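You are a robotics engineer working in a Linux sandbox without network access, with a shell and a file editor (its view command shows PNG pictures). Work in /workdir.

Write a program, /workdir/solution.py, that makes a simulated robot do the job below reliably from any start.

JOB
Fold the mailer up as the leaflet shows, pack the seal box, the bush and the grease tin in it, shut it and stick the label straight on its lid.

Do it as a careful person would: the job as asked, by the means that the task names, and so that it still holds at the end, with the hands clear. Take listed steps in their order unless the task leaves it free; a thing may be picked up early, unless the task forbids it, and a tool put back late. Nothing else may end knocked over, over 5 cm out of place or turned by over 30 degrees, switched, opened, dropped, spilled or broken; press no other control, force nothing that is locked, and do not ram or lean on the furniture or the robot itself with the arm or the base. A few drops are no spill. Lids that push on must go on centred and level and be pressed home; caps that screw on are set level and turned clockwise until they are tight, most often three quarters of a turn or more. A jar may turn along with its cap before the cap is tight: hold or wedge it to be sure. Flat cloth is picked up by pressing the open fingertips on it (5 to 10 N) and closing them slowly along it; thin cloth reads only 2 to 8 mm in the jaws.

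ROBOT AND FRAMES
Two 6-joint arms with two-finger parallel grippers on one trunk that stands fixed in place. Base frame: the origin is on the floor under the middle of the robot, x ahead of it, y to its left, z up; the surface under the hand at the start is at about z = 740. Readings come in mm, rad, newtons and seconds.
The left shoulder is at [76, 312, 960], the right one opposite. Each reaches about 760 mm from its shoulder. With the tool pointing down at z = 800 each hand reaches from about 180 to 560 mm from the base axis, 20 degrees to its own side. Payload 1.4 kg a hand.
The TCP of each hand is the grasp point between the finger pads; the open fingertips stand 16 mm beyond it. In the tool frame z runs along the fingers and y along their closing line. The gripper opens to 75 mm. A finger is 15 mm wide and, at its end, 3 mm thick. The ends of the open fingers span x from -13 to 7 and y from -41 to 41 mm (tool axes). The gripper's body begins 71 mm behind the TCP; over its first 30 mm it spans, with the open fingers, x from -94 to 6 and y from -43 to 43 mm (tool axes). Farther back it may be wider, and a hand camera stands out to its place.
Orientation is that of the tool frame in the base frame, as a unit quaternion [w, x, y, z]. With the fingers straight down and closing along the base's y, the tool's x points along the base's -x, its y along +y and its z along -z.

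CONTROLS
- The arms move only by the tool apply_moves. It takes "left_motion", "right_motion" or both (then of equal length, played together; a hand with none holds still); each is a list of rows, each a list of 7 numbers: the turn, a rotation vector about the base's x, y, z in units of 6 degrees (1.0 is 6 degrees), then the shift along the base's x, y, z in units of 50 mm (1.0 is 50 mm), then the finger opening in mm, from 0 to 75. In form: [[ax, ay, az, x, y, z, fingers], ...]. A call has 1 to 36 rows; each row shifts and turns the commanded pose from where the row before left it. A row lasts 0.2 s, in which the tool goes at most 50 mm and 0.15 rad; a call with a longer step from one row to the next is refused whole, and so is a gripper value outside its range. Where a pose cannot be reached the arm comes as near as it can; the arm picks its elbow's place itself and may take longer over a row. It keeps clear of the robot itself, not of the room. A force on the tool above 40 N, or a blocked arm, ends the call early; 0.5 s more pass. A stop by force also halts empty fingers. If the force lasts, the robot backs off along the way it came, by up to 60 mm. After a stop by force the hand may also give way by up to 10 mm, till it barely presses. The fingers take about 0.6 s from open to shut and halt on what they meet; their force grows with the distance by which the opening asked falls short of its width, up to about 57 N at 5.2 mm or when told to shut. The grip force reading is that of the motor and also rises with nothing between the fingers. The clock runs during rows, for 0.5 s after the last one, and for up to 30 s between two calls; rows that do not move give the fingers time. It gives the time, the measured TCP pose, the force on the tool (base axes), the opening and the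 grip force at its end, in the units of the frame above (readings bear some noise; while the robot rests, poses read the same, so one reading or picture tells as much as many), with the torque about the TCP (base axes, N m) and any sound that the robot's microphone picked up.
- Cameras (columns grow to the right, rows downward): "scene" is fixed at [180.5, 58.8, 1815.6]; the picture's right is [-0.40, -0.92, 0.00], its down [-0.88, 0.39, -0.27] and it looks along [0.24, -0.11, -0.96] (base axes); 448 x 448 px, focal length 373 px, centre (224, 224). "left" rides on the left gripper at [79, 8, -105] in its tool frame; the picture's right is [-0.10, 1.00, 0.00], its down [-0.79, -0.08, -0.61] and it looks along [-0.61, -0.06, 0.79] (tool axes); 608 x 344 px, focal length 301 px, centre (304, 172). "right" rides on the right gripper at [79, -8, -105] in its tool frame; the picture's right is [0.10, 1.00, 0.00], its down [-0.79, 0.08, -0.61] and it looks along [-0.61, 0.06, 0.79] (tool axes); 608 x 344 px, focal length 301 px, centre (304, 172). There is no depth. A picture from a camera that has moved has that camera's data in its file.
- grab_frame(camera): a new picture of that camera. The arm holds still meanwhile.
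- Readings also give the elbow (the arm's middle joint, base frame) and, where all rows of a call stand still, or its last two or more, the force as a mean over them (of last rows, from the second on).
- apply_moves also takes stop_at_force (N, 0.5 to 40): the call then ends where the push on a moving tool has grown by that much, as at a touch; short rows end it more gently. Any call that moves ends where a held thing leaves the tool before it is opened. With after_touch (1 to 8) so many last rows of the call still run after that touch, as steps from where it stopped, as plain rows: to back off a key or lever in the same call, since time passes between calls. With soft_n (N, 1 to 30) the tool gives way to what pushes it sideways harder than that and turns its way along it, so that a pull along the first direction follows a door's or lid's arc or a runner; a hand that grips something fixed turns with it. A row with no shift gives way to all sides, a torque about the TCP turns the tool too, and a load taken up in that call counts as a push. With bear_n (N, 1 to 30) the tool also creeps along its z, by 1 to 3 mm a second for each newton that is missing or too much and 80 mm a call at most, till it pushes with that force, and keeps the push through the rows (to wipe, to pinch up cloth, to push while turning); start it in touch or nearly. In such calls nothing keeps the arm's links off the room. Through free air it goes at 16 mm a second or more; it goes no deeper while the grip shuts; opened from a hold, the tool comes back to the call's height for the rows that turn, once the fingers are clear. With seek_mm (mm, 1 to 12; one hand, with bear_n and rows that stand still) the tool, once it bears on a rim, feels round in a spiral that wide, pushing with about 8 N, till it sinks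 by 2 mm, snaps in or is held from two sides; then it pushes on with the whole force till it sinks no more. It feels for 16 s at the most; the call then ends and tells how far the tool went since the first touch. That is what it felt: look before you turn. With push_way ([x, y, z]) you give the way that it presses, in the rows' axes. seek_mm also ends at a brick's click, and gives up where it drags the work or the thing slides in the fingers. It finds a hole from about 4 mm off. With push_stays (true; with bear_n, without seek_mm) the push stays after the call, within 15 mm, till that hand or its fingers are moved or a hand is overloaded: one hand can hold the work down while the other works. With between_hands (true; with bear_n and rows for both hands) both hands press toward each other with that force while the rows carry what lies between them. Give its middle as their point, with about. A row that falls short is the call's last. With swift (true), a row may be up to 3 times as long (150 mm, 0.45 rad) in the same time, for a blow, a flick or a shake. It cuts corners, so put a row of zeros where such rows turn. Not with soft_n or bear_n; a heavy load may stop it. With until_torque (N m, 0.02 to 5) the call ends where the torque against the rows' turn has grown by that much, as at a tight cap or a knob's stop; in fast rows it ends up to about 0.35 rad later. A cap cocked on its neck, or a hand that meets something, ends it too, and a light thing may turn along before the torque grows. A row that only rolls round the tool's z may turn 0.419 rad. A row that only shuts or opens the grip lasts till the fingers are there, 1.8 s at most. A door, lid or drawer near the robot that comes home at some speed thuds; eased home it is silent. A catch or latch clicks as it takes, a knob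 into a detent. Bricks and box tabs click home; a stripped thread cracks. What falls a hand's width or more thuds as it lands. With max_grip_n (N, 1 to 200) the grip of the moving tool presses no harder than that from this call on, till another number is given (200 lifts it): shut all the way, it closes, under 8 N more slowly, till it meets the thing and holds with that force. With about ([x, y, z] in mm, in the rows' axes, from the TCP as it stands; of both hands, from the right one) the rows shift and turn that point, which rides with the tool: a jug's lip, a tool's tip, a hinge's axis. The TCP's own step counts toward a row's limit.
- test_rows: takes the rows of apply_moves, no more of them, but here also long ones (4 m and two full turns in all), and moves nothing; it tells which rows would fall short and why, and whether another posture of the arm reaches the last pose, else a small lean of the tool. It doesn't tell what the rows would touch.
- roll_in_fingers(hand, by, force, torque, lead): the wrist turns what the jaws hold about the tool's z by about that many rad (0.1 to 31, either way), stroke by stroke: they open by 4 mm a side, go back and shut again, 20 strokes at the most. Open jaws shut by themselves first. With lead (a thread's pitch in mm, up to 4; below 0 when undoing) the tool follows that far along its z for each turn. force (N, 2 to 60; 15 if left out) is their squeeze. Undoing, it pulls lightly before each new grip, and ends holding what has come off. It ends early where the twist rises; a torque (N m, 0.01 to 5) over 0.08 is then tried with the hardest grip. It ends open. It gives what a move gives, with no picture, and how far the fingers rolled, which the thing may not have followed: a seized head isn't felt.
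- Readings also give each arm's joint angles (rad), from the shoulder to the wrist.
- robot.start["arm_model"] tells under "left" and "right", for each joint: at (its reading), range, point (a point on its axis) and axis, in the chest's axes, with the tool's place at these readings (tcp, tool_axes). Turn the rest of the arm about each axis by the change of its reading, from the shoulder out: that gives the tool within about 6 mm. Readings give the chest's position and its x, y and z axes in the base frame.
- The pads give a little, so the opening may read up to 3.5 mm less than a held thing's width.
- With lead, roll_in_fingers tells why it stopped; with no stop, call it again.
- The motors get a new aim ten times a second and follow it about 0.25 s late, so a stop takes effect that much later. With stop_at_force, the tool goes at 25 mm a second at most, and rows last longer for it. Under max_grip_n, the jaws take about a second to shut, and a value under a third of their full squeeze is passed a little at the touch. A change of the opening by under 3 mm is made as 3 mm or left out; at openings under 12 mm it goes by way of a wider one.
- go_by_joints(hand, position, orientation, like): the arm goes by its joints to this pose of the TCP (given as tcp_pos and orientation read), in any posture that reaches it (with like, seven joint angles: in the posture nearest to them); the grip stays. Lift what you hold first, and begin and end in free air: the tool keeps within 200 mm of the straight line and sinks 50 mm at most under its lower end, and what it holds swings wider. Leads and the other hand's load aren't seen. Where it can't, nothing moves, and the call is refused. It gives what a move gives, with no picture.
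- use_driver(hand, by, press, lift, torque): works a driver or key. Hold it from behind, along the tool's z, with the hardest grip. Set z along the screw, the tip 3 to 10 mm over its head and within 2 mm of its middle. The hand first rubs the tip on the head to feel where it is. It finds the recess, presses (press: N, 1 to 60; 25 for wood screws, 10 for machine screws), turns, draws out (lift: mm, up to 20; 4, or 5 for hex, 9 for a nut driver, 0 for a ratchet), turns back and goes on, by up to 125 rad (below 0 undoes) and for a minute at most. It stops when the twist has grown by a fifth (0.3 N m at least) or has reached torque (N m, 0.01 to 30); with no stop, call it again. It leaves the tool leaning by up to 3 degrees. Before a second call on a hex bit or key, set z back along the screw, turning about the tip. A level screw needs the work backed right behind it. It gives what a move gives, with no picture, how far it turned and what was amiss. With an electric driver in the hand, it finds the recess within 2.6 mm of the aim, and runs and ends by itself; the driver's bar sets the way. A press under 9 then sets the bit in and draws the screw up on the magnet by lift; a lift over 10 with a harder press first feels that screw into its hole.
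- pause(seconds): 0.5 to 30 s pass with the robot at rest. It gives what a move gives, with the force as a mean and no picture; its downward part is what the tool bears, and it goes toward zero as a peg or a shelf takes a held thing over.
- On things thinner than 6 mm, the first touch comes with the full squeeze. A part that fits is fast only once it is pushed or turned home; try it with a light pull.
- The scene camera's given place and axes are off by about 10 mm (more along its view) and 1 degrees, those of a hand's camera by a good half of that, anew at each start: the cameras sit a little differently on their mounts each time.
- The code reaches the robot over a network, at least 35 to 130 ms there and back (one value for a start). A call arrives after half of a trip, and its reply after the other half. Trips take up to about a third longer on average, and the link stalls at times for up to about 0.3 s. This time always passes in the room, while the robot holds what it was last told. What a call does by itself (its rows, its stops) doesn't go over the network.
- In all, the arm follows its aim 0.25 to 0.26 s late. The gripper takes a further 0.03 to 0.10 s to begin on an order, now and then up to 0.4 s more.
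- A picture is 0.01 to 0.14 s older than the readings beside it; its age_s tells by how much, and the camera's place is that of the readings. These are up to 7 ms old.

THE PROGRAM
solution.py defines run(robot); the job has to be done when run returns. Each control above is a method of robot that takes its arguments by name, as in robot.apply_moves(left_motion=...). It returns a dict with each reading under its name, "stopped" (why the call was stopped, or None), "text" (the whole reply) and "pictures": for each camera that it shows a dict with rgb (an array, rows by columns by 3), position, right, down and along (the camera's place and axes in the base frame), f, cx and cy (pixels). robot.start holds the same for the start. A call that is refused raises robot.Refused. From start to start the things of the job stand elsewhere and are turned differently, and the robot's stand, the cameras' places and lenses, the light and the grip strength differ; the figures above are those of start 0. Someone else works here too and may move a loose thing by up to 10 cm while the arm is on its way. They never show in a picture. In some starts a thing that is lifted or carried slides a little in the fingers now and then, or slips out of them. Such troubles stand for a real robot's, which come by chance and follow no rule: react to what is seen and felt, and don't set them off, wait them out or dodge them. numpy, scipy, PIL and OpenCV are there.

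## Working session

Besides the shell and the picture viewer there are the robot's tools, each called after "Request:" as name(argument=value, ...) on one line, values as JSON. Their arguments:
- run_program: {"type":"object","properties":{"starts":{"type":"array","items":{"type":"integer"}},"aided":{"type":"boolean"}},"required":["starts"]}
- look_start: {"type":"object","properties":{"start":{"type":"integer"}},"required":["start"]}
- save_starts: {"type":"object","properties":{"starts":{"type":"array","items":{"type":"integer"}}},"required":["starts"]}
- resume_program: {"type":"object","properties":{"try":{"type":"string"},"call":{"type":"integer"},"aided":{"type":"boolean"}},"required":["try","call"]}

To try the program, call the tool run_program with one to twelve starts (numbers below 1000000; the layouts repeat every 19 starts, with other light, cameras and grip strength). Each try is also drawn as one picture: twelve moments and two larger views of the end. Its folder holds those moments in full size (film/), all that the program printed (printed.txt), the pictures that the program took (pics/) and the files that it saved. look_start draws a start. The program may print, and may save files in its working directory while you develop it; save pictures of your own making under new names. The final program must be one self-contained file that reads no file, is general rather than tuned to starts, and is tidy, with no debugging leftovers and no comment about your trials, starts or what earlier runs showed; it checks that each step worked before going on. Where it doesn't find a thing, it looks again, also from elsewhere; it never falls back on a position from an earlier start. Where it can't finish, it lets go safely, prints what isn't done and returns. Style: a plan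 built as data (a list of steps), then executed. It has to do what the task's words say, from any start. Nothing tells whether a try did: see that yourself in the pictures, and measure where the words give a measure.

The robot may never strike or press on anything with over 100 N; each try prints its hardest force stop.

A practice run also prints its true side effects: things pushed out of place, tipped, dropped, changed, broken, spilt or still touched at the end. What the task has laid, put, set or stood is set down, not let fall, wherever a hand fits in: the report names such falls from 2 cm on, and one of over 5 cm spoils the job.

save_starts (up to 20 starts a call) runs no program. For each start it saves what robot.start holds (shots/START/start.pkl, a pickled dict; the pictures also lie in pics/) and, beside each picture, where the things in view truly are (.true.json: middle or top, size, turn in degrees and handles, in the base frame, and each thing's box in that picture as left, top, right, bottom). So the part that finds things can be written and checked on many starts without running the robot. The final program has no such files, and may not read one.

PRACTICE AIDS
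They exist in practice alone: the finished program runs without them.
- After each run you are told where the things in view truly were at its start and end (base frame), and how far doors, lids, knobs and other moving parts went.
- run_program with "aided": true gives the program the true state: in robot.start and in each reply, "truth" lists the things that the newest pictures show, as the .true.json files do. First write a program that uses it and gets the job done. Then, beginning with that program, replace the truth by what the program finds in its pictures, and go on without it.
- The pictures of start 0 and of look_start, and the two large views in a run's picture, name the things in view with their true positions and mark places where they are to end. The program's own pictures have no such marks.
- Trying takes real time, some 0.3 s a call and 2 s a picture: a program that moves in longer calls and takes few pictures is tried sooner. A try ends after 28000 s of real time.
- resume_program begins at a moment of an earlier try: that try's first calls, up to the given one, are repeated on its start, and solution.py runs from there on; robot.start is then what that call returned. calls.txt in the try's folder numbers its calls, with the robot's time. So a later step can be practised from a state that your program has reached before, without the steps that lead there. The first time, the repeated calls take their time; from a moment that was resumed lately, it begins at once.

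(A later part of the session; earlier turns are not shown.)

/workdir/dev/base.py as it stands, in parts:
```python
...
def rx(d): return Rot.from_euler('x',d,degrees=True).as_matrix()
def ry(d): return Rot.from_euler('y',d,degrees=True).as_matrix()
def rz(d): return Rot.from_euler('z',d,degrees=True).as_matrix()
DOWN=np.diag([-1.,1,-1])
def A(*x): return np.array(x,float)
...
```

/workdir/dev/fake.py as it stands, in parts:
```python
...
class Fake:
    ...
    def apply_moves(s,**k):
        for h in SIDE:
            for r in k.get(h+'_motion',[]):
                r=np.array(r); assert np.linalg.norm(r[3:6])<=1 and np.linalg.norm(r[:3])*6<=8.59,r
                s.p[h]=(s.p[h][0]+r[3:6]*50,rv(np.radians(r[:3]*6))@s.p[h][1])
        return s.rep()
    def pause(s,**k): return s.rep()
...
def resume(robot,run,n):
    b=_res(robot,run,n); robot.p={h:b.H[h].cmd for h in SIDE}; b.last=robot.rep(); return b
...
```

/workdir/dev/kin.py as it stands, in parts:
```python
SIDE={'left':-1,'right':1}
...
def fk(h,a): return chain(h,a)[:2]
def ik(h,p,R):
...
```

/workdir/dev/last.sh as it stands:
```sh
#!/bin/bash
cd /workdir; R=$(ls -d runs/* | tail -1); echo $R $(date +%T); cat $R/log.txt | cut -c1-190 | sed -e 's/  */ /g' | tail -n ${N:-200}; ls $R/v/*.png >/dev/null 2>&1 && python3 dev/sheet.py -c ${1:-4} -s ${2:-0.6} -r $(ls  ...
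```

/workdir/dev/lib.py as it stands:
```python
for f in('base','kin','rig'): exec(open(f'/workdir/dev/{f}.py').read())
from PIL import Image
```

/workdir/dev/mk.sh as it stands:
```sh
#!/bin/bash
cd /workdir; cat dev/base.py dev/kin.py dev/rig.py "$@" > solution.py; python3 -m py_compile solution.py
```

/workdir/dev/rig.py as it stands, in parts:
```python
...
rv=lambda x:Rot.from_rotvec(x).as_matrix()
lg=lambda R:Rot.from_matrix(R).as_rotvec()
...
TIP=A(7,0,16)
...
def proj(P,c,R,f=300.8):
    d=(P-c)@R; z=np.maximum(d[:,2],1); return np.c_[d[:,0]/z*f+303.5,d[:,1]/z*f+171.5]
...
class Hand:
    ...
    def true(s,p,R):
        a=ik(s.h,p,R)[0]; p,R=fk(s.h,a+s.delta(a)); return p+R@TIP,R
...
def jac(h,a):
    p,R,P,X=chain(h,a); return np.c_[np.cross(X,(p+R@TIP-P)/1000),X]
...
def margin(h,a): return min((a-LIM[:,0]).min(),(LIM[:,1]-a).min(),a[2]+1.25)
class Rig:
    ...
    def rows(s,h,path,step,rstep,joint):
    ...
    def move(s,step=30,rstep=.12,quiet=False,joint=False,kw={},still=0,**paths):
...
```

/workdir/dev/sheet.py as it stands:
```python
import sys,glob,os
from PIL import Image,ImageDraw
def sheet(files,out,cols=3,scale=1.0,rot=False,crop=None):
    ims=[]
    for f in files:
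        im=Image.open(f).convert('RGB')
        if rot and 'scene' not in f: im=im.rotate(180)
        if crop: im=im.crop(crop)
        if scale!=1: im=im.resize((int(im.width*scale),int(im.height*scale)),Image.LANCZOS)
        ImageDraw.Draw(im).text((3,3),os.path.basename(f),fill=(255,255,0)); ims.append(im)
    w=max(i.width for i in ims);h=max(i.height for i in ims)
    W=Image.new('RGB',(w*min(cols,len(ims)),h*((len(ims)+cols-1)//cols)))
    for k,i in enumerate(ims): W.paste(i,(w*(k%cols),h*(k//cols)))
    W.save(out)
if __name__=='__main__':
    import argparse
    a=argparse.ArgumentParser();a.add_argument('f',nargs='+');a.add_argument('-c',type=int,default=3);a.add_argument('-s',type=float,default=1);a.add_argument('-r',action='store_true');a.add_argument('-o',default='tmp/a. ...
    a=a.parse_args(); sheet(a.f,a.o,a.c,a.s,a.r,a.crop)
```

Request:
resume_program(try="021_start5", call=69, aided=true)

```text
start 5: the program ran to its end; ended at 180 s after 20 calls; force stops 0; side effects: pk mailer is still touched; picture: runs/022_start5/film.png
truly, at the start (base frame, mm): mailer middle [440.0, -51.0, 741.0], turned -91.0 degrees; seal box middle [476.0, 268.0, 748.0], turned -32.0 degrees; mailer inside top [444.0, -51.0, 743.0], turned -91.0 degrees; bush middle [608.0, 206.0, 749.0], turned 171.0 degrees; grease tin middle [608.0, 294.0, 749.0], turned -75.0 degrees; label middle [626.0, -426.0, 815.0], turned -94.0 degrees; mailer front wall middle [357.0, -50.0, 741.0], turned to 0.0 degrees (shut 90.0, open 0.0); mailer right front ear middle [357.0, -161.0, 741.0], turned to -0.0 degrees (shut 90.0, open 0.0); mailer left front ear middle [359.0, 61.0, 741.0], turned to -0.0 degrees (shut 90.0, open 0.0); mailer right outer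 wall middle [439.0, -171.0, 741.0], turned to -0.0 degrees (shut 90.0, open 0.0); mailer right wall top middle [438.0, -204.0, 741.0], turned to 0.0 degrees (shut 90.0, open 0.0); mailer left outer wall middle [441.0, 70.0, 741.0], turned to -0.0 degrees (shut 90.0, open 0.0); mailer right inner wall middle [438.0, -236.0, 741.0], turned to 0.0 degrees (shut 90.0, open 0.0); mailer left wall top middle [442.0, 103.0, 741.0], turned to 0.0 degrees (shut 90.0, open 0.0); mailer back wall middle [524.0, -51.0, 741.0], turned to -0.0 degrees (shut 90.0, open 0.0); mailer right back ear middle [521.0, -163.0, 741.0], turned to 0.0 degrees (shut 90.0, open 0.0)
truly, at the end (base frame, mm): mailer middle [438.0, -54.0, 741.0], turned -90.0 degrees; seal box middle [476.0, 268.0, 748.0], turned -32.0 degrees; mailer inside top [442.0, -54.0, 743.0], turned -90.0 degrees; bush middle [608.0, 206.0, 749.0], turned 171.0 degrees; grease tin middle [608.0, 294.0, 749.0], turned -75.0 degrees; label middle [626.0, -426.0, 815.0], turned -94.0 degrees; mailer right front ear middle [358.0, -139.0, 768.0], turned to 95.4 degrees (shut 90.0, open 0.0); mailer left back ear middle [520.0, 57.0, 742.0], turned to 0.0 degrees (shut 90.0, open 0.0); mailer left outer wall middle [438.0, 66.0, 742.0], turned to 0.0 degrees (shut 90.0, open 0.0); mailer back wall middle [522.0, -54.0, 741.0], turned to 0.0 degrees (shut 90.0, open 0.0); mailer right outer wall middle [438.0, -175.0, 742.0], turned to 0.0 degrees (shut 90.0, open 0.0); mailer left wall top middle [438.0, 99.0, 742.0], turned to -0.0 degrees (shut 90.0, open 0.0); mailer right wall top middle [438.0, -207.0, 742.0], turned to -0.0 degrees (shut 90.0, open 0.0); mailer front wall middle [355.0, -54.0, 745.0], turned to 6.0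 degrees (shut 90.0, open 0.0); mailer right inner wall middle [438.0, -240.0, 742.0], turned to -0.0 degrees (shut 90.0, open 0.0); mailer left front ear middle [356.0, 57.0, 744.0], turned to 0.0 degrees (shut 90.0, open 0.0)
truly, parts that move: mailer front wall turns from 90 (shut) to 0 (open) degrees: 0 at the start, 0 to 7.3 on the way, 6 at the end; mailer right front ear turns from 90 (shut) to 0 (open) degrees: -0 at the start, -0 to 172 on the way, 95.4 at the end; mailer left front ear turns from 90 (shut) to 0 (open) degrees: -0 at the start, -0 to -0 on the way, 0 at the end; mailer right outer wall turns from 90 (shut) to 0 (open) degrees: -0 at the start, -0 to -0 on the way, 0 at the end; mailer right wall top turns from 90 (shut) to 0 (open) degrees: 0 at the start, 0 to 0 on the way, -0 at the end; mailer left outer wall turns from 90 (shut) to 0 (open) degrees: -0 at the start, -0 to -0 on the way, 0 at the end; mailer right inner wall turns from 90 (shut) to 0 (open) degrees: 0 at the start, 0 to 0 on the way, -0 at the end; mailer left wall top turns from 90 (shut) to 0 (open) degrees: 0 at the start, 0 to 0 on the way, -0 at the end
```

```bash
cd /workdir; dev/last.sh 4 0.7 6 | tail -60
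```

```text
runs/022_start5 21:16:32
45 [7.0, 36.6] [ 1.1 0.9 -0.5] -> [7.0, 15.2]
65 [7.0, 60.0] [1.2 0. 0.3] -> [7.1, 29.2]
90 [7.1, 82.0] [ 1.5 -0.3 -0.6] -> [7.2, 41.5]
115 [7.2, 109.2] [ 1.7 -0.3 0.2] -> [7.3, 56.4]
140 [7.2, 138.1] [1.2 0.1 0.2] -> [7.2, 72.7]
160 [7.3, 159.9] [ 1.3 -0.9 0.5] -> [7.3, 85.9]
178 [2.2, 172.0] [ 0.9 -1.1 1.9] -> [6.0, 95.5]
 truth 89 [([-1.0, 5.0, 2.0], -90.0, 0)] {'rfear': 95, 'fwall': 6}
```

```bash
cd /workdir; cat dev/top.py | head -30; python3 -c "
from PIL import Image
for f in('all1','all2'): print(Image.open(f'tmp/{f}.png').size)"
```

```text
exec(open('/workdir/dev/lib.py').read())
S=0.28
y,x=np.meshgrid(np.arange(680,-680,-1/S),np.arange(900,0,-1/S))
out=[]
for i in range(19):
    s=pickle.load(open(f'shots/{i}/start.pkl','rb'));p=s['pictures']['scene']
    d=(np.stack([x,y,0*x+740],-1)-p['position'])@np.c_[p['right'],p['down'],p['along']];z=np.maximum(d[...,2],1)
    im=cv2.remap(p['rgb'],(d[...,0]/z*p['f']+p['cx']-.5).astype('f4'),(d[...,1]/z*p['f']+p['cy']-.5).astype('f4'),cv2.INTER_LINEAR)
    for X in range(0,901,100):
        for Y in range(-600,601,100): cv2.circle(im,(int((680-Y)*S),int((900-X)*S)),2 if (X%400==0 and Y%300==0) else 1,(255,0,0),-1)
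    cv2.putText(im,str(i),(5,20),0,.7,(255,255,0),2);out.append(im)
out.append(0*im)
Image.fromarray(np.vstack([np.hstack(out[i:i+5]) for i in(0,5,10,15)])).save('tmp/a.png')
s=pickle.load(open(f'shots/0/start.pkl','rb'));p=s['pictures']['scene']
for uv in[(85,403),(436,266),(290,340)]:
    d=p['along']+p['right']*(uv[0]-224)/p['f']+p['down']*(uv[1]-224)/p['f'];print(p['position']+d*(893-p['position'][2])/d[2])
(1792, 1344)
(1792, 896)
```

View /workdir/tmp/all1.png

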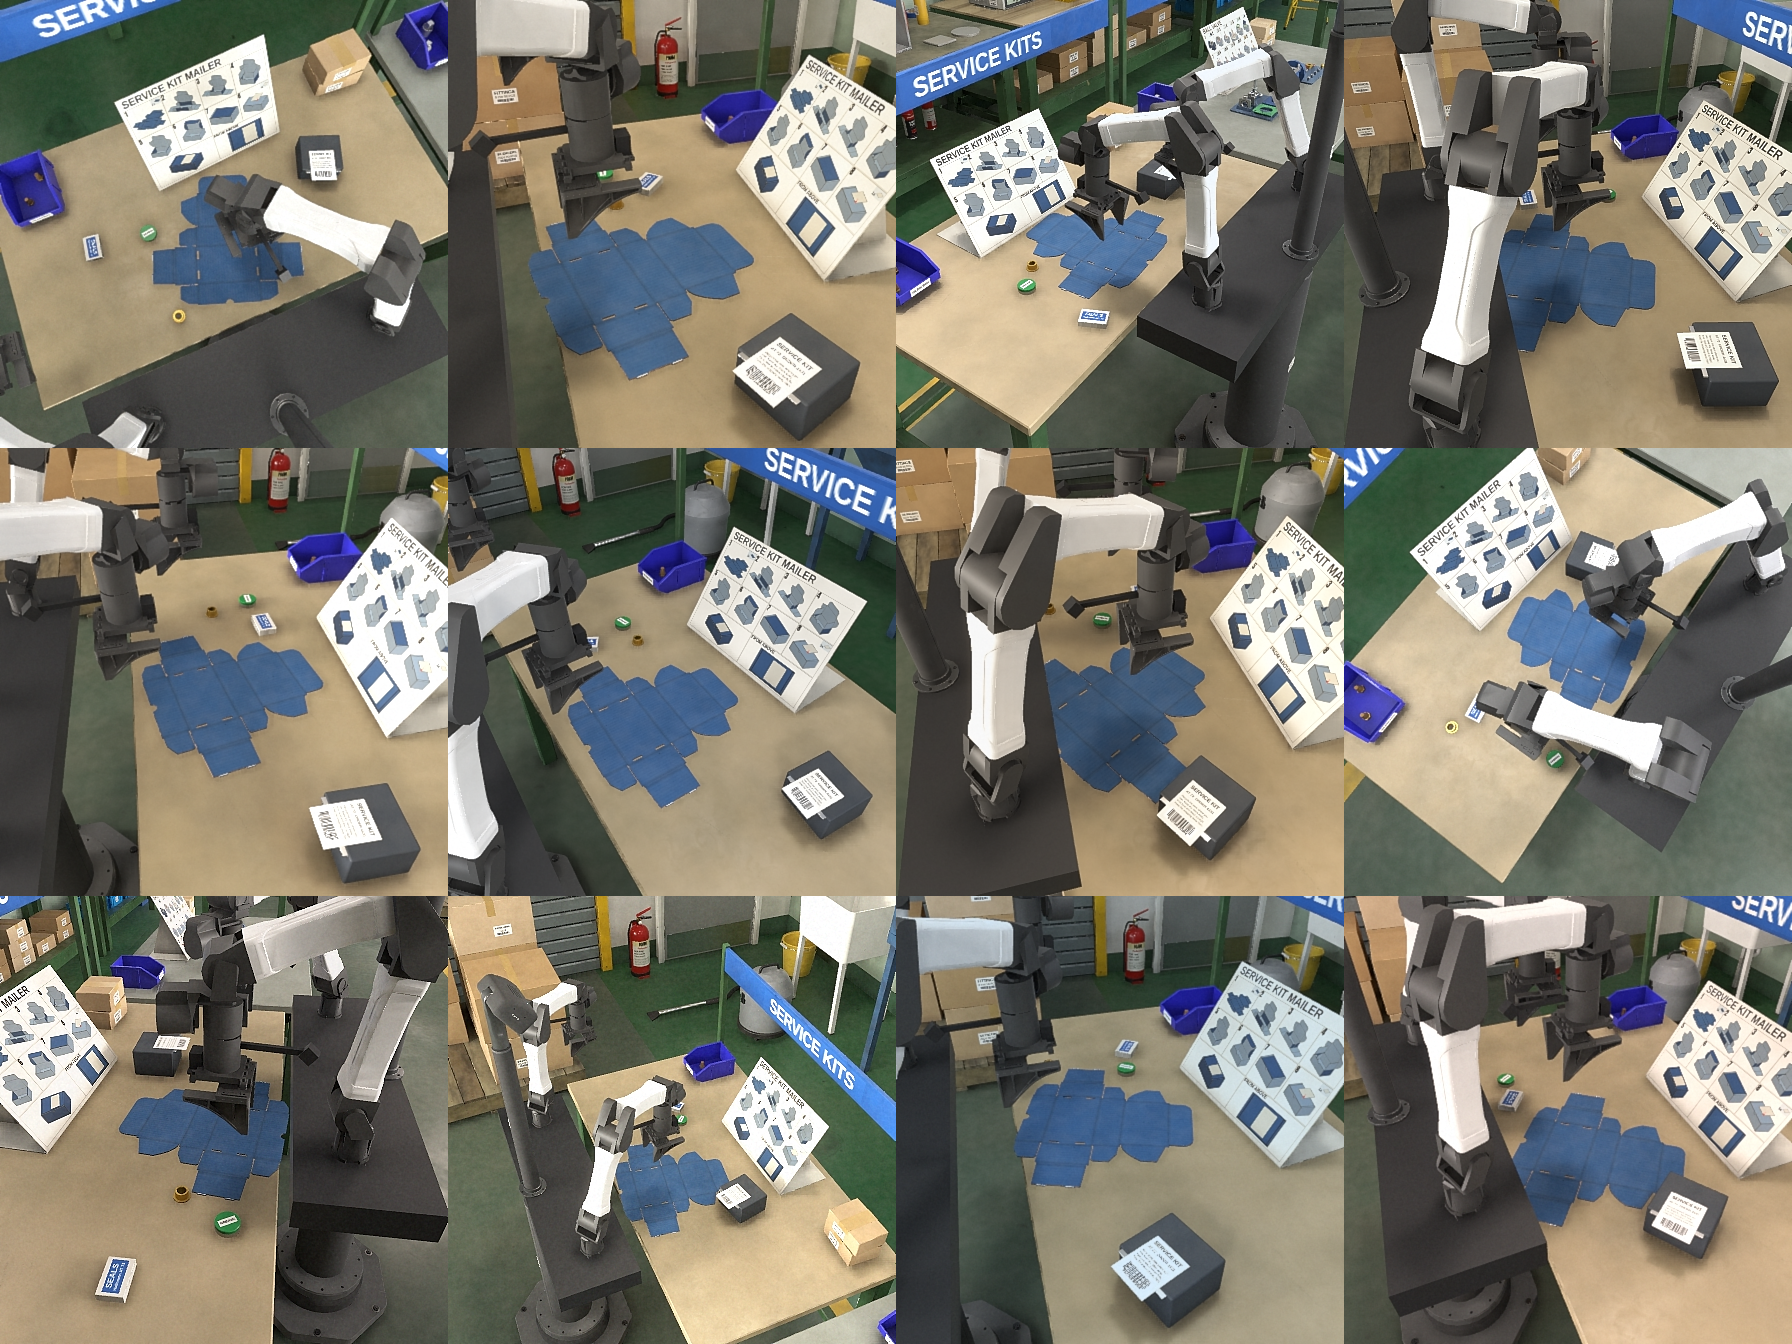

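```bash
cd /workdir; cat > dev/e8.py <<'E'
def run(robot):
    b=resume(robot,'010_start5',35); rng=np.random.default_rng(1); D=[]
    for H in b.H.values(): H.goal=H.true(*H.cmd)
    home={'left':(A(380,200,860),rz(-60)@ry(-15)@DOWN),'right':(A(380,-200,860),rz(60)@ry(-15)@DOWN)}
    b.move(left=[home['left']],right=[home['right']],joint=True,quiet=True)
    a={h:ik(h,*b.H[h].cmd)[0] for h in SIDE}; a0=dict(a)
    for k in range(40):
        amp=[6,6,2,.7,.7][k%5]; n=[3,6,2,1,1][k%5]; rows={}; d={}
        for h in SIDE:
            H=b.H[h]; new=(a0[h] if amp>3 else a[h])+np.radians(rng.uniform(-amp,amp,6)); d[h]=new-a[h]; rows[h]=[]
            for i in range(1,n*2+1):
                p,F=fk(h,a[h]+d[h]*i/n/2); rows[h].append([*map(float,np.r_[np.degrees(lg(F@H.cmd[1].T))/6,(p-H.cmd[0])/50]),0.]); H.cmd=(p,F)
            a[h]=new
        b.last=robot.apply_moves(left_motion=rows['left'],right_motion=rows['right']); m={h:b.a(h) for h in SIDE}
        b.last=robot.pause(seconds=.7)
        for h in SIDE: D.append((h,a[h],d[h],m[h],b.a(h),jac(h,b.a(h))@np.r_[b.last[h+'_ft_force'],b.last[h+'_torque']]))
    pickle.dump(D,open('D.pkl','wb'))
E
dev/mk.sh dev/e8.py; python3 dev/fake.py 5
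```

```text
dry ok
```

Request:
resume_program(try="010_start5", call=35)

```text
start 5: the program ran to its end; ended at 177 s after 81 calls; force stops 0; side effects: none; picture: runs/023_start5/film.png
truly, at the start (base frame, mm): mailer middle [440.0, -51.0, 741.0], turned -91.0 degrees; seal box middle [476.0, 268.0, 748.0], turned -32.0 degrees; mailer inside top [444.0, -51.0, 743.0], turned -91.0 degrees; bush middle [608.0, 206.0, 749.0], turned 171.0 degrees; grease tin middle [608.0, 294.0, 749.0], turned -75.0 degrees; label middle [626.0, -426.0, 815.0], turned -94.0 degrees; mailer front wall middle [357.0, -50.0, 741.0], turned to 0.0 degrees (shut 90.0, open 0.0); mailer right front ear middle [357.0, -161.0, 741.0], turned to -0.0 degrees (shut 90.0, open 0.0); mailer left front ear middle [359.0, 61.0, 741.0], turned to -0.0 degrees (shut 90.0, open 0.0); mailer right outer wall middle [439.0, -171.0, 741.0], turned to -0.0 degrees (shut 90.0, open 0.0); mailer right wall top middle [438.0, -204.0, 741.0], turned to 0.0 degrees (shut 90.0, open 0.0); mailer left outer wall middle [441.0, 70.0, 741.0], turned to -0.0 degrees (shut 90.0, open 0.0); mailer right inner wall middle [438.0, -236.0, 741.0], turned to 0.0 degrees (shut 90.0, open 0.0); mailer left wall top middle [442.0, 103.0, 741.0], turned to 0.0 degrees (shut 90.0, open 0.0); mailer back wall middle [524.0, -51.0, 741.0], turned to -0.0 degrees (shut 90.0, open 0.0); mailer right back ear middle [521.0, -163.0, 741.0], turned to 0.0 degrees (shut 90.0, open 0.0)
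truly, at the end (base frame, mm): mailer middle [440.0, -51.0, 741.0], turned -91.0 degrees; seal box middle [476.0, 268.0, 748.0], turned -32.0 degrees; mailer inside top [444.0, -51.0, 743.0], turned -91.0 degrees; grease tin middle [608.0, 294.0, 749.0], turned -75.0 degrees; label middle [626.0, -426.0, 815.0], turned -94.0 degrees; mailer right inner wall middle [438.0, -236.0, 741.0], turned to 0.0 degrees (shut 90.0, open 0.0); mailer left inner wall middle [442.0, 135.0, 741.0], turned to 0.0 degrees (shut 90.0, open 0.0); mailer right wall top middle [438.0, -204.0, 741.0], turned to 0.0 degrees (shut 90.0, open 0.0); mailer right outer wall middle [439.0, -171.0, 741.0], turned to -0.0 degrees (shut 90.0, open 0.0); mailer left wall top middle [442.0, 103.0, 741.0], turned to 0.0 degrees (shut 90.0, open 0.0); mailer right front ear middle [357.0, -161.0, 741.0], turned to -0.0 degrees (shut 90.0, open 0.0); mailer left front ear middle [359.0, 61.0, 741.0], turned to -0.0 degrees (shut 90.0, open 0.0); mailer right back ear middle [521.0, -163.0, 741.0], turned to 0.0 degrees (shut 90.0, open 0.0); mailer left outer wall middle [441.0, 70.0, 741.0], turned to -0.0 degrees (shut 90.0, open 0.0); mailer front wall middle [357.0, -50.0, 741.0], turned to 0.0 degrees (shut 90.0, open 0.0); mailer left back ear middle [523.0, 60.0, 741.0], turned to 0.0 degrees (shut 90.0, open 0.0)
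truly, parts that move: mailer front wall turns from 90 (shut) to 0 (open) degrees: 0 at the start, 0 to 0 on the way, 0 at the end; mailer right front ear turns from 90 (shut) to 0 (open) degrees: -0 at the start, -0 to -0 on the way, -0 at the end; mailer left front ear turns from 90 (shut) to 0 (open) degrees: -0 at the start, -0 to -0 on the way, -0 at the end; mailer right outer wall turns from 90 (shut) to 0 (open) degrees: -0 at the start, -0 to -0 on the way, -0 at the end; mailer right wall top turns from 90 (shut) to 0 (open) degrees: 0 at the start, 0 to 0 on the way, 0 at the end; mailer left outer wall turns from 90 (shut) to 0 (open) degrees: -0 at the start, -0 to -0 on the way, -0 at the end; mailer right inner wall turns from 90 (shut) to 0 (open) degrees: 0 at the start, 0 to 0 on the way, 0 at the end; mailer left wall top turns from 90 (shut) to 0 (open) degrees: 0 at the start, 0 to 0 on the way, 0 at the end
```

```bash
cd /workdir; python3 - <<'E'
exec(open('dev/lib.py').read())
import glob
D=pickle.load(open(sorted(glob.glob('runs/*/D.pkl'))[-1],'rb'))
np.set_printoptions(precision=2)
im=np.full((500,1500,3),255,'u1')
for r,h in enumerate(SIDE):
    X=[x for x in D if x[0]==h]; c,d,m,m2,t=[np.array([x[i] for x in X]) for i in range(1,6)]
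    print(h,'drift',np.degrees(np.abs(m2-m).mean(0)))
    for j in range(6):
        e=np.degrees(c-m2)[:,j]; dd=np.degrees(d[:,j]); big=abs(dd)>1.5
        k=np.polyfit(np.sign(dd[big]),e[big],1); print(j,k,np.std(e[big]-np.polyval(k,np.sign(dd[big]))).round(3),'K',np.polyfit(np.radians(e),-t[:,j],1))
        ox,oy=125+250*j,125+250*r; cv2.line(im,(ox-120,oy),(ox+120,oy),(200,200,200)); cv2.line(im,(ox,oy-120),(ox,oy+120),(200,200,200))
        for x,y in zip(dd,e): cv2.circle(im,(int(ox+np.clip(x*20,-120,120)),int(oy-y*120)),2,(255,0,0),-1)
Image.fromarray(im).save('tmp/a.png')
E
```

```text
left drift [0.02 0.03 0.04 0.05 0.02 0.04]
0 [0.09 0.1 ] 0.081 K [0.02 0.02]
1 [0.33 0.24] 0.181 K [ 5.17 -0.06]
2 [ 0.21 -0.32] 0.178 K [8.67 0.03]
3 [0.22 0.2 ] 0.267 K [ 3.23 -0.02]
4 [0.28 0.04] 0.103 K [0.33 0.01]
5 [0.23 0.1 ] 0.117 K [ 2.93 -0.  ]
right drift [0.03 0.04 0.05 0.05 0.04 0.06]
0 [ 0.1  -0.03] 0.078 K [3.15 0.05]
1 [ 0.3  -0.22] 0.14 K [ 6.08 -0.  ]
2 [0.12 0.09] 0.272 K [19.85 -0.04]
3 [0.37 0.03] 0.28 K [ 3.27 -0.05]
4 [ 0.34 -0.04] 0.132 K [0.79 0.02]
5 [ 0.15 -0.05] 0.132 K [ 2.62 -0.  ]
```

View /workdir/tmp/a.png

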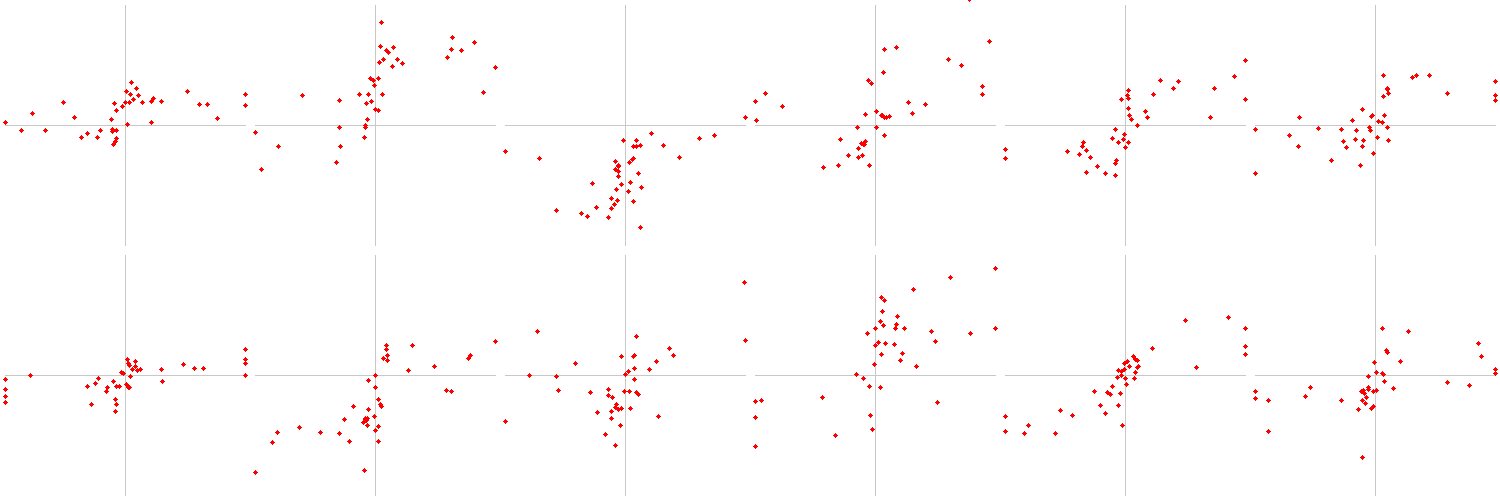

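```bash
cd /workdir; python3 - <<'E'
exec(open('dev/lib.py').read())
v=pickle.load(open('runs/018_start5/v/057.pkl','rb')); im=v['rgb']; print(v['w'])
d=pickle.load(open('runs/018_start5/st/57.pkl','rb'))['H']['right']; mc=d['mc']+d['y'][12:15]; mR=d['mR']@rv(np.radians(d['y'][15:18])); print(d['mc'],mc)
S=7; out=[]
for g,x0 in((-1,200),(1,370)):
    c=cv2.resize(im[130:220,x0-30:x0+60],None,fx=S,fy=S,interpolation=cv2.INTER_CUBIC); c=(255*(c/255.)**.7).astype('u1')
    P=np.array([[7,g*37.45,16],[-7,g*37.45,16],[7,g*40.5,16],[7,g*37.45,0]]); 
    for u in proj(P,mc,mR): cv2.circle(c,(int((u[0]-x0+30+.5)*S),int((u[1]-130+.5)*S)),3,(255,0,0),-1)
    out.append(c)
Image.fromarray(np.hstack(out)).save('tmp/a.png')
E
```

```text
{'left': 0.0, 'right': 74.9}
[  79.2   -8.1 -104.9] [ 77.3 -12.1 -95.7]
```

View /workdir/tmp/a.png

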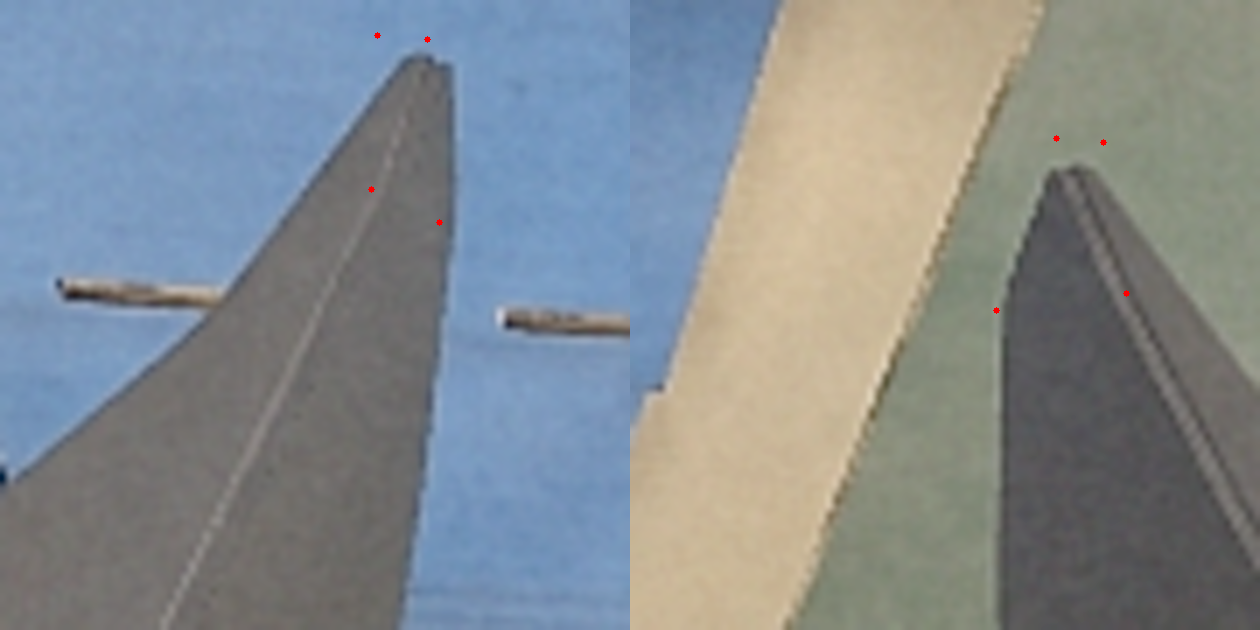

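```bash
cd /workdir; cat > dev/reach.py <<'E'
exec(open('/workdir/dev/lib.py').read())
def T(M,head,lean=0,side=0): return M@rz(head)@ry(lean)@rx(side)@np.diag([1.,-1,-1])
def mg(h,t,R):
    a,m=ik(h,t-R@TIP,R); return np.degrees(min(m,margin(h,a)))
if __name__=='__main__':
  M=rz(-90)
  for name,edge,out in(('front',(40,-112),(0,-1)),('front',(-40,-112),(0,-1)),('right',(212,0),(1,0)),('backear',(104,110),(0,1))):
    for h in SIDE:
      for C in((350,0),(400,0),(400,80),(400,-80)):
        row=[]
        for sgn in(1,-1):
          head=np.degrees(np.arctan2(out[1],out[0]))+90*sgn
          for lean in(0,15,30):
            best=-1
            for ph in range(0,61,2):
                R=M@rz(head)@rx(-ph*sgn)@ry(lean)@np.diag([1.,-1,-1]); f=A(*C,742)+M@A(*(A(*edge)-70*A(*out)),0)
                if mg(h,f+R[:,1]*sgn*33,R)<4: break
                best=ph
            row.append(best)
        print(name,edge,h,C,row)
E
python3 dev/reach.py
```

```text
front (40, -112) left (350, 0) [-1, -1, -1, 28, 42, 54]
front (40, -112) left (400, 0) [-1, -1, -1, 18, 32, 44]
front (40, -112) left (400, 80) [-1, -1, -1, 30, 38, 46]
front (40, -112) left (400, -80) [-1, -1, -1, -1, 14, 32]
front (40, -112) right (350, 0) [38, 46, 54, -1, -1, -1]
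front (40, -112) right (400, 0) [30, 38, 46, -1, -1, -1]
front (40, -112) right (400, 80) [18, 32, 44, -1, -1, -1]
front (40, -112) right (400, -80) [36, 42, 46, -1, -1, -1]
front (-40, -112) left (350, 0) [-1, -1, -1, 38, 46, 54]
front (-40, -112) left (400, 0) [-1, -1, -1, 30, 38, 46]
front (-40, -112) left (400, 80) [-1, -1, -1, 36, 42, 46]
front (-40, -112) left (400, -80) [-1, -1, -1, 18, 32, 44]
front (-40, -112) right (350, 0) [28, 42, 54, -1, -1, -1]
front (-40, -112) right (400, 0) [18, 32, 44, -1, -1, -1]
front (-40, -112) right (400, 80) [-1, 14, 32, -1, -1, -1]
front (-40, -112) right (400, -80) [30, 38, 46, -1, -1, -1]
right (212, 0) left (350, 0) [-1, -1, -1, -1, -1, 60]
right (212, 0) left (400, 0) [-1, -1, -1, -1, -1, -1]
right (212, 0) left (400, 80) [-1, -1, -1, -1, 60, 60]
right (212, 0) left (400, -80) [-1, -1, -1, -1, -1, -1]
right (212, 0) right (350, 0) [-1, -1, -1, 48, 60, 60]
right (212, 0) right (400, 0) [-1, -1, -1, 42, 56, 60]
right (212, 0) right (400, 80) [-1, -1, -1, 30, 44, 56]
right (212, 0) right (400, -80) [-1, -1, -1, 56, 60, 60]
backear (104, 110) left (350, 0) [-1, -1, 60, -1, -1, -1]
backear (104, 110) left (400, 0) [-1, -1, 60, -1, -1, -1]
backear (104, 110) left (400, 80) [-1, 60, 60, -1, -1, -1]
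backear (104, 110) left (400, -80) [-1, -1, -1, -1, -1, -1]
backear (104, 110) right (350, 0) [14, -1, -1, 60, 60, 58]
backear (104, 110) right (400, 0) [60, -1, -1, 60, 60, 60]
backear (104, 110) right (400, 80) [-1, -1, -1, -1, 60, 60]
backear (104, 110) right (400, -80) [60, 60, -1, 60, 60, 60]
```

```bash
cd /workdir; ls; ls dev runs; cat dev/base.py dev/kin.py
```

```text
__pycache__
dev
pics
runs
shots
solution.py
start0
tmp
dev:
ba.py
base.py
colfit.py
e1.py
e2.py
e3.py
e4.py
e5.py
e6.py
e7.py
e8.py
err.py
err2.py
fake.py
fing.py
kin.py
kin0.py
last.sh
lib.py
mk.sh
reach.py
rect.py
rect2.py
rig.py
sheet.py
stiff.py
tips.py
top.py
zoom.py

runs:
002_start0
003_start0
004_start0
004_start18
005_start15
006_start15
007_start15
008_start15
009_start5
010_start5
011_start5
012_start5
013_start5
014_start5
015_start5
016_start5
017_start5
018_start5
019_start5
020_start5
021_start5
022_start5
023_start5
import numpy as np, pickle
from scipy.spatial.transform import Rotation as Rot
np.set_printoptions(precision=1, suppress=True, linewidth=200)
def Rq(q): return Rot.from_quat([q[1],q[2],q[3],q[0]]).as_matrix()
def qR(R):
    x,y,z,w=Rot.from_matrix(R).as_quat(); return [float(w),float(x),float(y),float(z)]
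def rx(d): return Rot.from_euler('x',d,degrees=True).as_matrix()
def ry(d): return Rot.from_euler('y',d,degrees=True).as_matrix()
def rz(d): return Rot.from_euler('z',d,degrees=True).as_matrix()
DOWN=np.diag([-1.,1,-1])
def A(*x): return np.array(x,float)
class Bot:
    def __init__(s,robot):
        s.r=robot; s.last=robot.start; s.cmd={}; s.grip={}
        s.log=[]
        for h in('left','right'):
            s.cmd[h]=s.pose(h); s.grip[h]=min(75,s.last[h+'_gripper_width'])
    def pose(s,h): return np.array(s.last[h+'_tcp_pos'],float),Rq(s.last[h+'_orientation'])
    def rows(s,h,path,step=25,rstep=0.1):
        p,R=s.cmd[h]; g=s.grip[h]; out=[]
        for w in path:
            P=p if w[0] is None else np.array(w[0],float); Q=R if w[1] is None else w[1]
            if len(w)>2 and w[2] is not None: g=w[2]
            rv=Rot.from_matrix(Q@R.T).as_rotvec(); d=P-p
            n=max(1,int(np.ceil(max(np.linalg.norm(d)/step,np.linalg.norm(rv)/rstep)-1e-6)))
            out+=[[*(np.degrees(rv)/6/n),*(d/50/n),g]]*n
            p,R=P,Q
        s.cmd[h]=(p,R); s.grip[h]=g
        return [[float(x) for x in r] for r in out]
    def go(s,h,*path,step=25,rstep=0.1,say=True,**kw):
        rows=s.rows(h,path,step,rstep)
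        for i in range(0,len(rows),36):
            s.last=s.r.apply_moves(**{h+'_motion':rows[i:i+36]},**kw)
            if s.last['stopped']: break
        if say: s.say(h)
        return s.last
    def say(s,h):
        p,R=s.pose(h); P,Q=s.cmd[h]
        print(h,'t',s.last['t'],'cmd',P,'err',p-P,'rerr',np.degrees(Rot.from_matrix(R@Q.T).as_rotvec()),'F',s.last[h+'_ft_force'],'w',s.last[h+'_gripper_width'],s.last['stopped'],[l for l in s.last['text'].split('\n') if not l.startswith(('left_','right_','t:','chest'))])
SIDE={'left':-1,'right':1}
T0=np.array([[0,0,1.],[0,1,0],[-1,0,0]])
LIM=np.array([[-2.58,2.58],[-1.535,2.059],[-1.535,1.483],[-1.535,1.535],[-1.535,1.535],[-2.059,2.059]])
def _rx(a): c,s=np.cos(a),np.sin(a); return np.array([[1,0,0],[0,c,-s],[0,s,c]])
def _ry(a): c,s=np.cos(a),np.sin(a); return np.array([[c,0,s],[0,1,0],[-s,0,c]])
def _rz(a): c,s=np.cos(a),np.sin(a); return np.array([[c,-s,0],[s,c,0],[0,0,1]])
def canon(h,q):
    s=SIDE[h]; return np.array([s*q[0],q[1],q[3]-np.pi/2,q[4],-s*(q[5]-np.pi/2),s*q[6]])
def uncanon(h,a):
    s=SIDE[h]; return [float(x) for x in (s*a[0],a[1],0,a[2]+np.pi/2,a[3],np.pi/2-s*a[4],s*a[5])]
def chain(h,a):
    p=np.array([60.,-300*SIDE[h],960]); P=[p]; R=_rz(a[0]); X=[R[:,2]]
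    p=p+R@[20,0,0]; P.append(p); X.append(R[:,1]); R=R@_ry(a[1])
    p=p+R@[0,0,264]; P.append(p); X.append(R[:,1]); R=R@_ry(a[2])
    p=p+R@[245,0,60]; P.append(p); X.append(R[:,1]); R=R@_ry(a[3])
    p=p+R@[74,0,0]; P.append(p); X.append(R[:,2]); R=R@_rz(a[4])
    P.append(p); X.append(R[:,0]); R=R@_rx(a[5])
    return p+R@[166.3,0,-44],R@T0,np.array(P),np.array(X)
def fk(h,a): return chain(h,a)[:2]
def ik(h,p,R):
    F=R@T0.T; w=np.asarray(p,float)-F@[166.3,0,-44]-[60,-300*SIDE[h],960]
    a0=np.arctan2(w[1],w[0]); G=_rz(-a0)@F
    a4=np.arcsin(np.clip(G[1,0],-1,1)); ph=np.arctan2(-G[2,0],G[0,0]); a5=np.arctan2(-G[1,2],G[1,1])
    r=np.hypot(w[0],w[1])-20-74*np.cos(ph); z=w[2]+74*np.sin(ph); d=np.hypot(r,z); L=np.hypot(245,60)
    c=(d*d-264**2-L*L)/(2*264*L); e=np.arccos(np.clip(c,-1,1))
    a1=np.arctan2(r,z)-np.arctan2(L*np.sin(e),264+L*np.cos(e)); a2=e-np.arctan2(245,60)
    a=np.array([a0,a1,a2,ph-a1-a2,a4,a5])
    m=min((a-LIM[:,0]).min(),(LIM[:,1]-a).min(),(264+L-d)/150)
    return a,m
```

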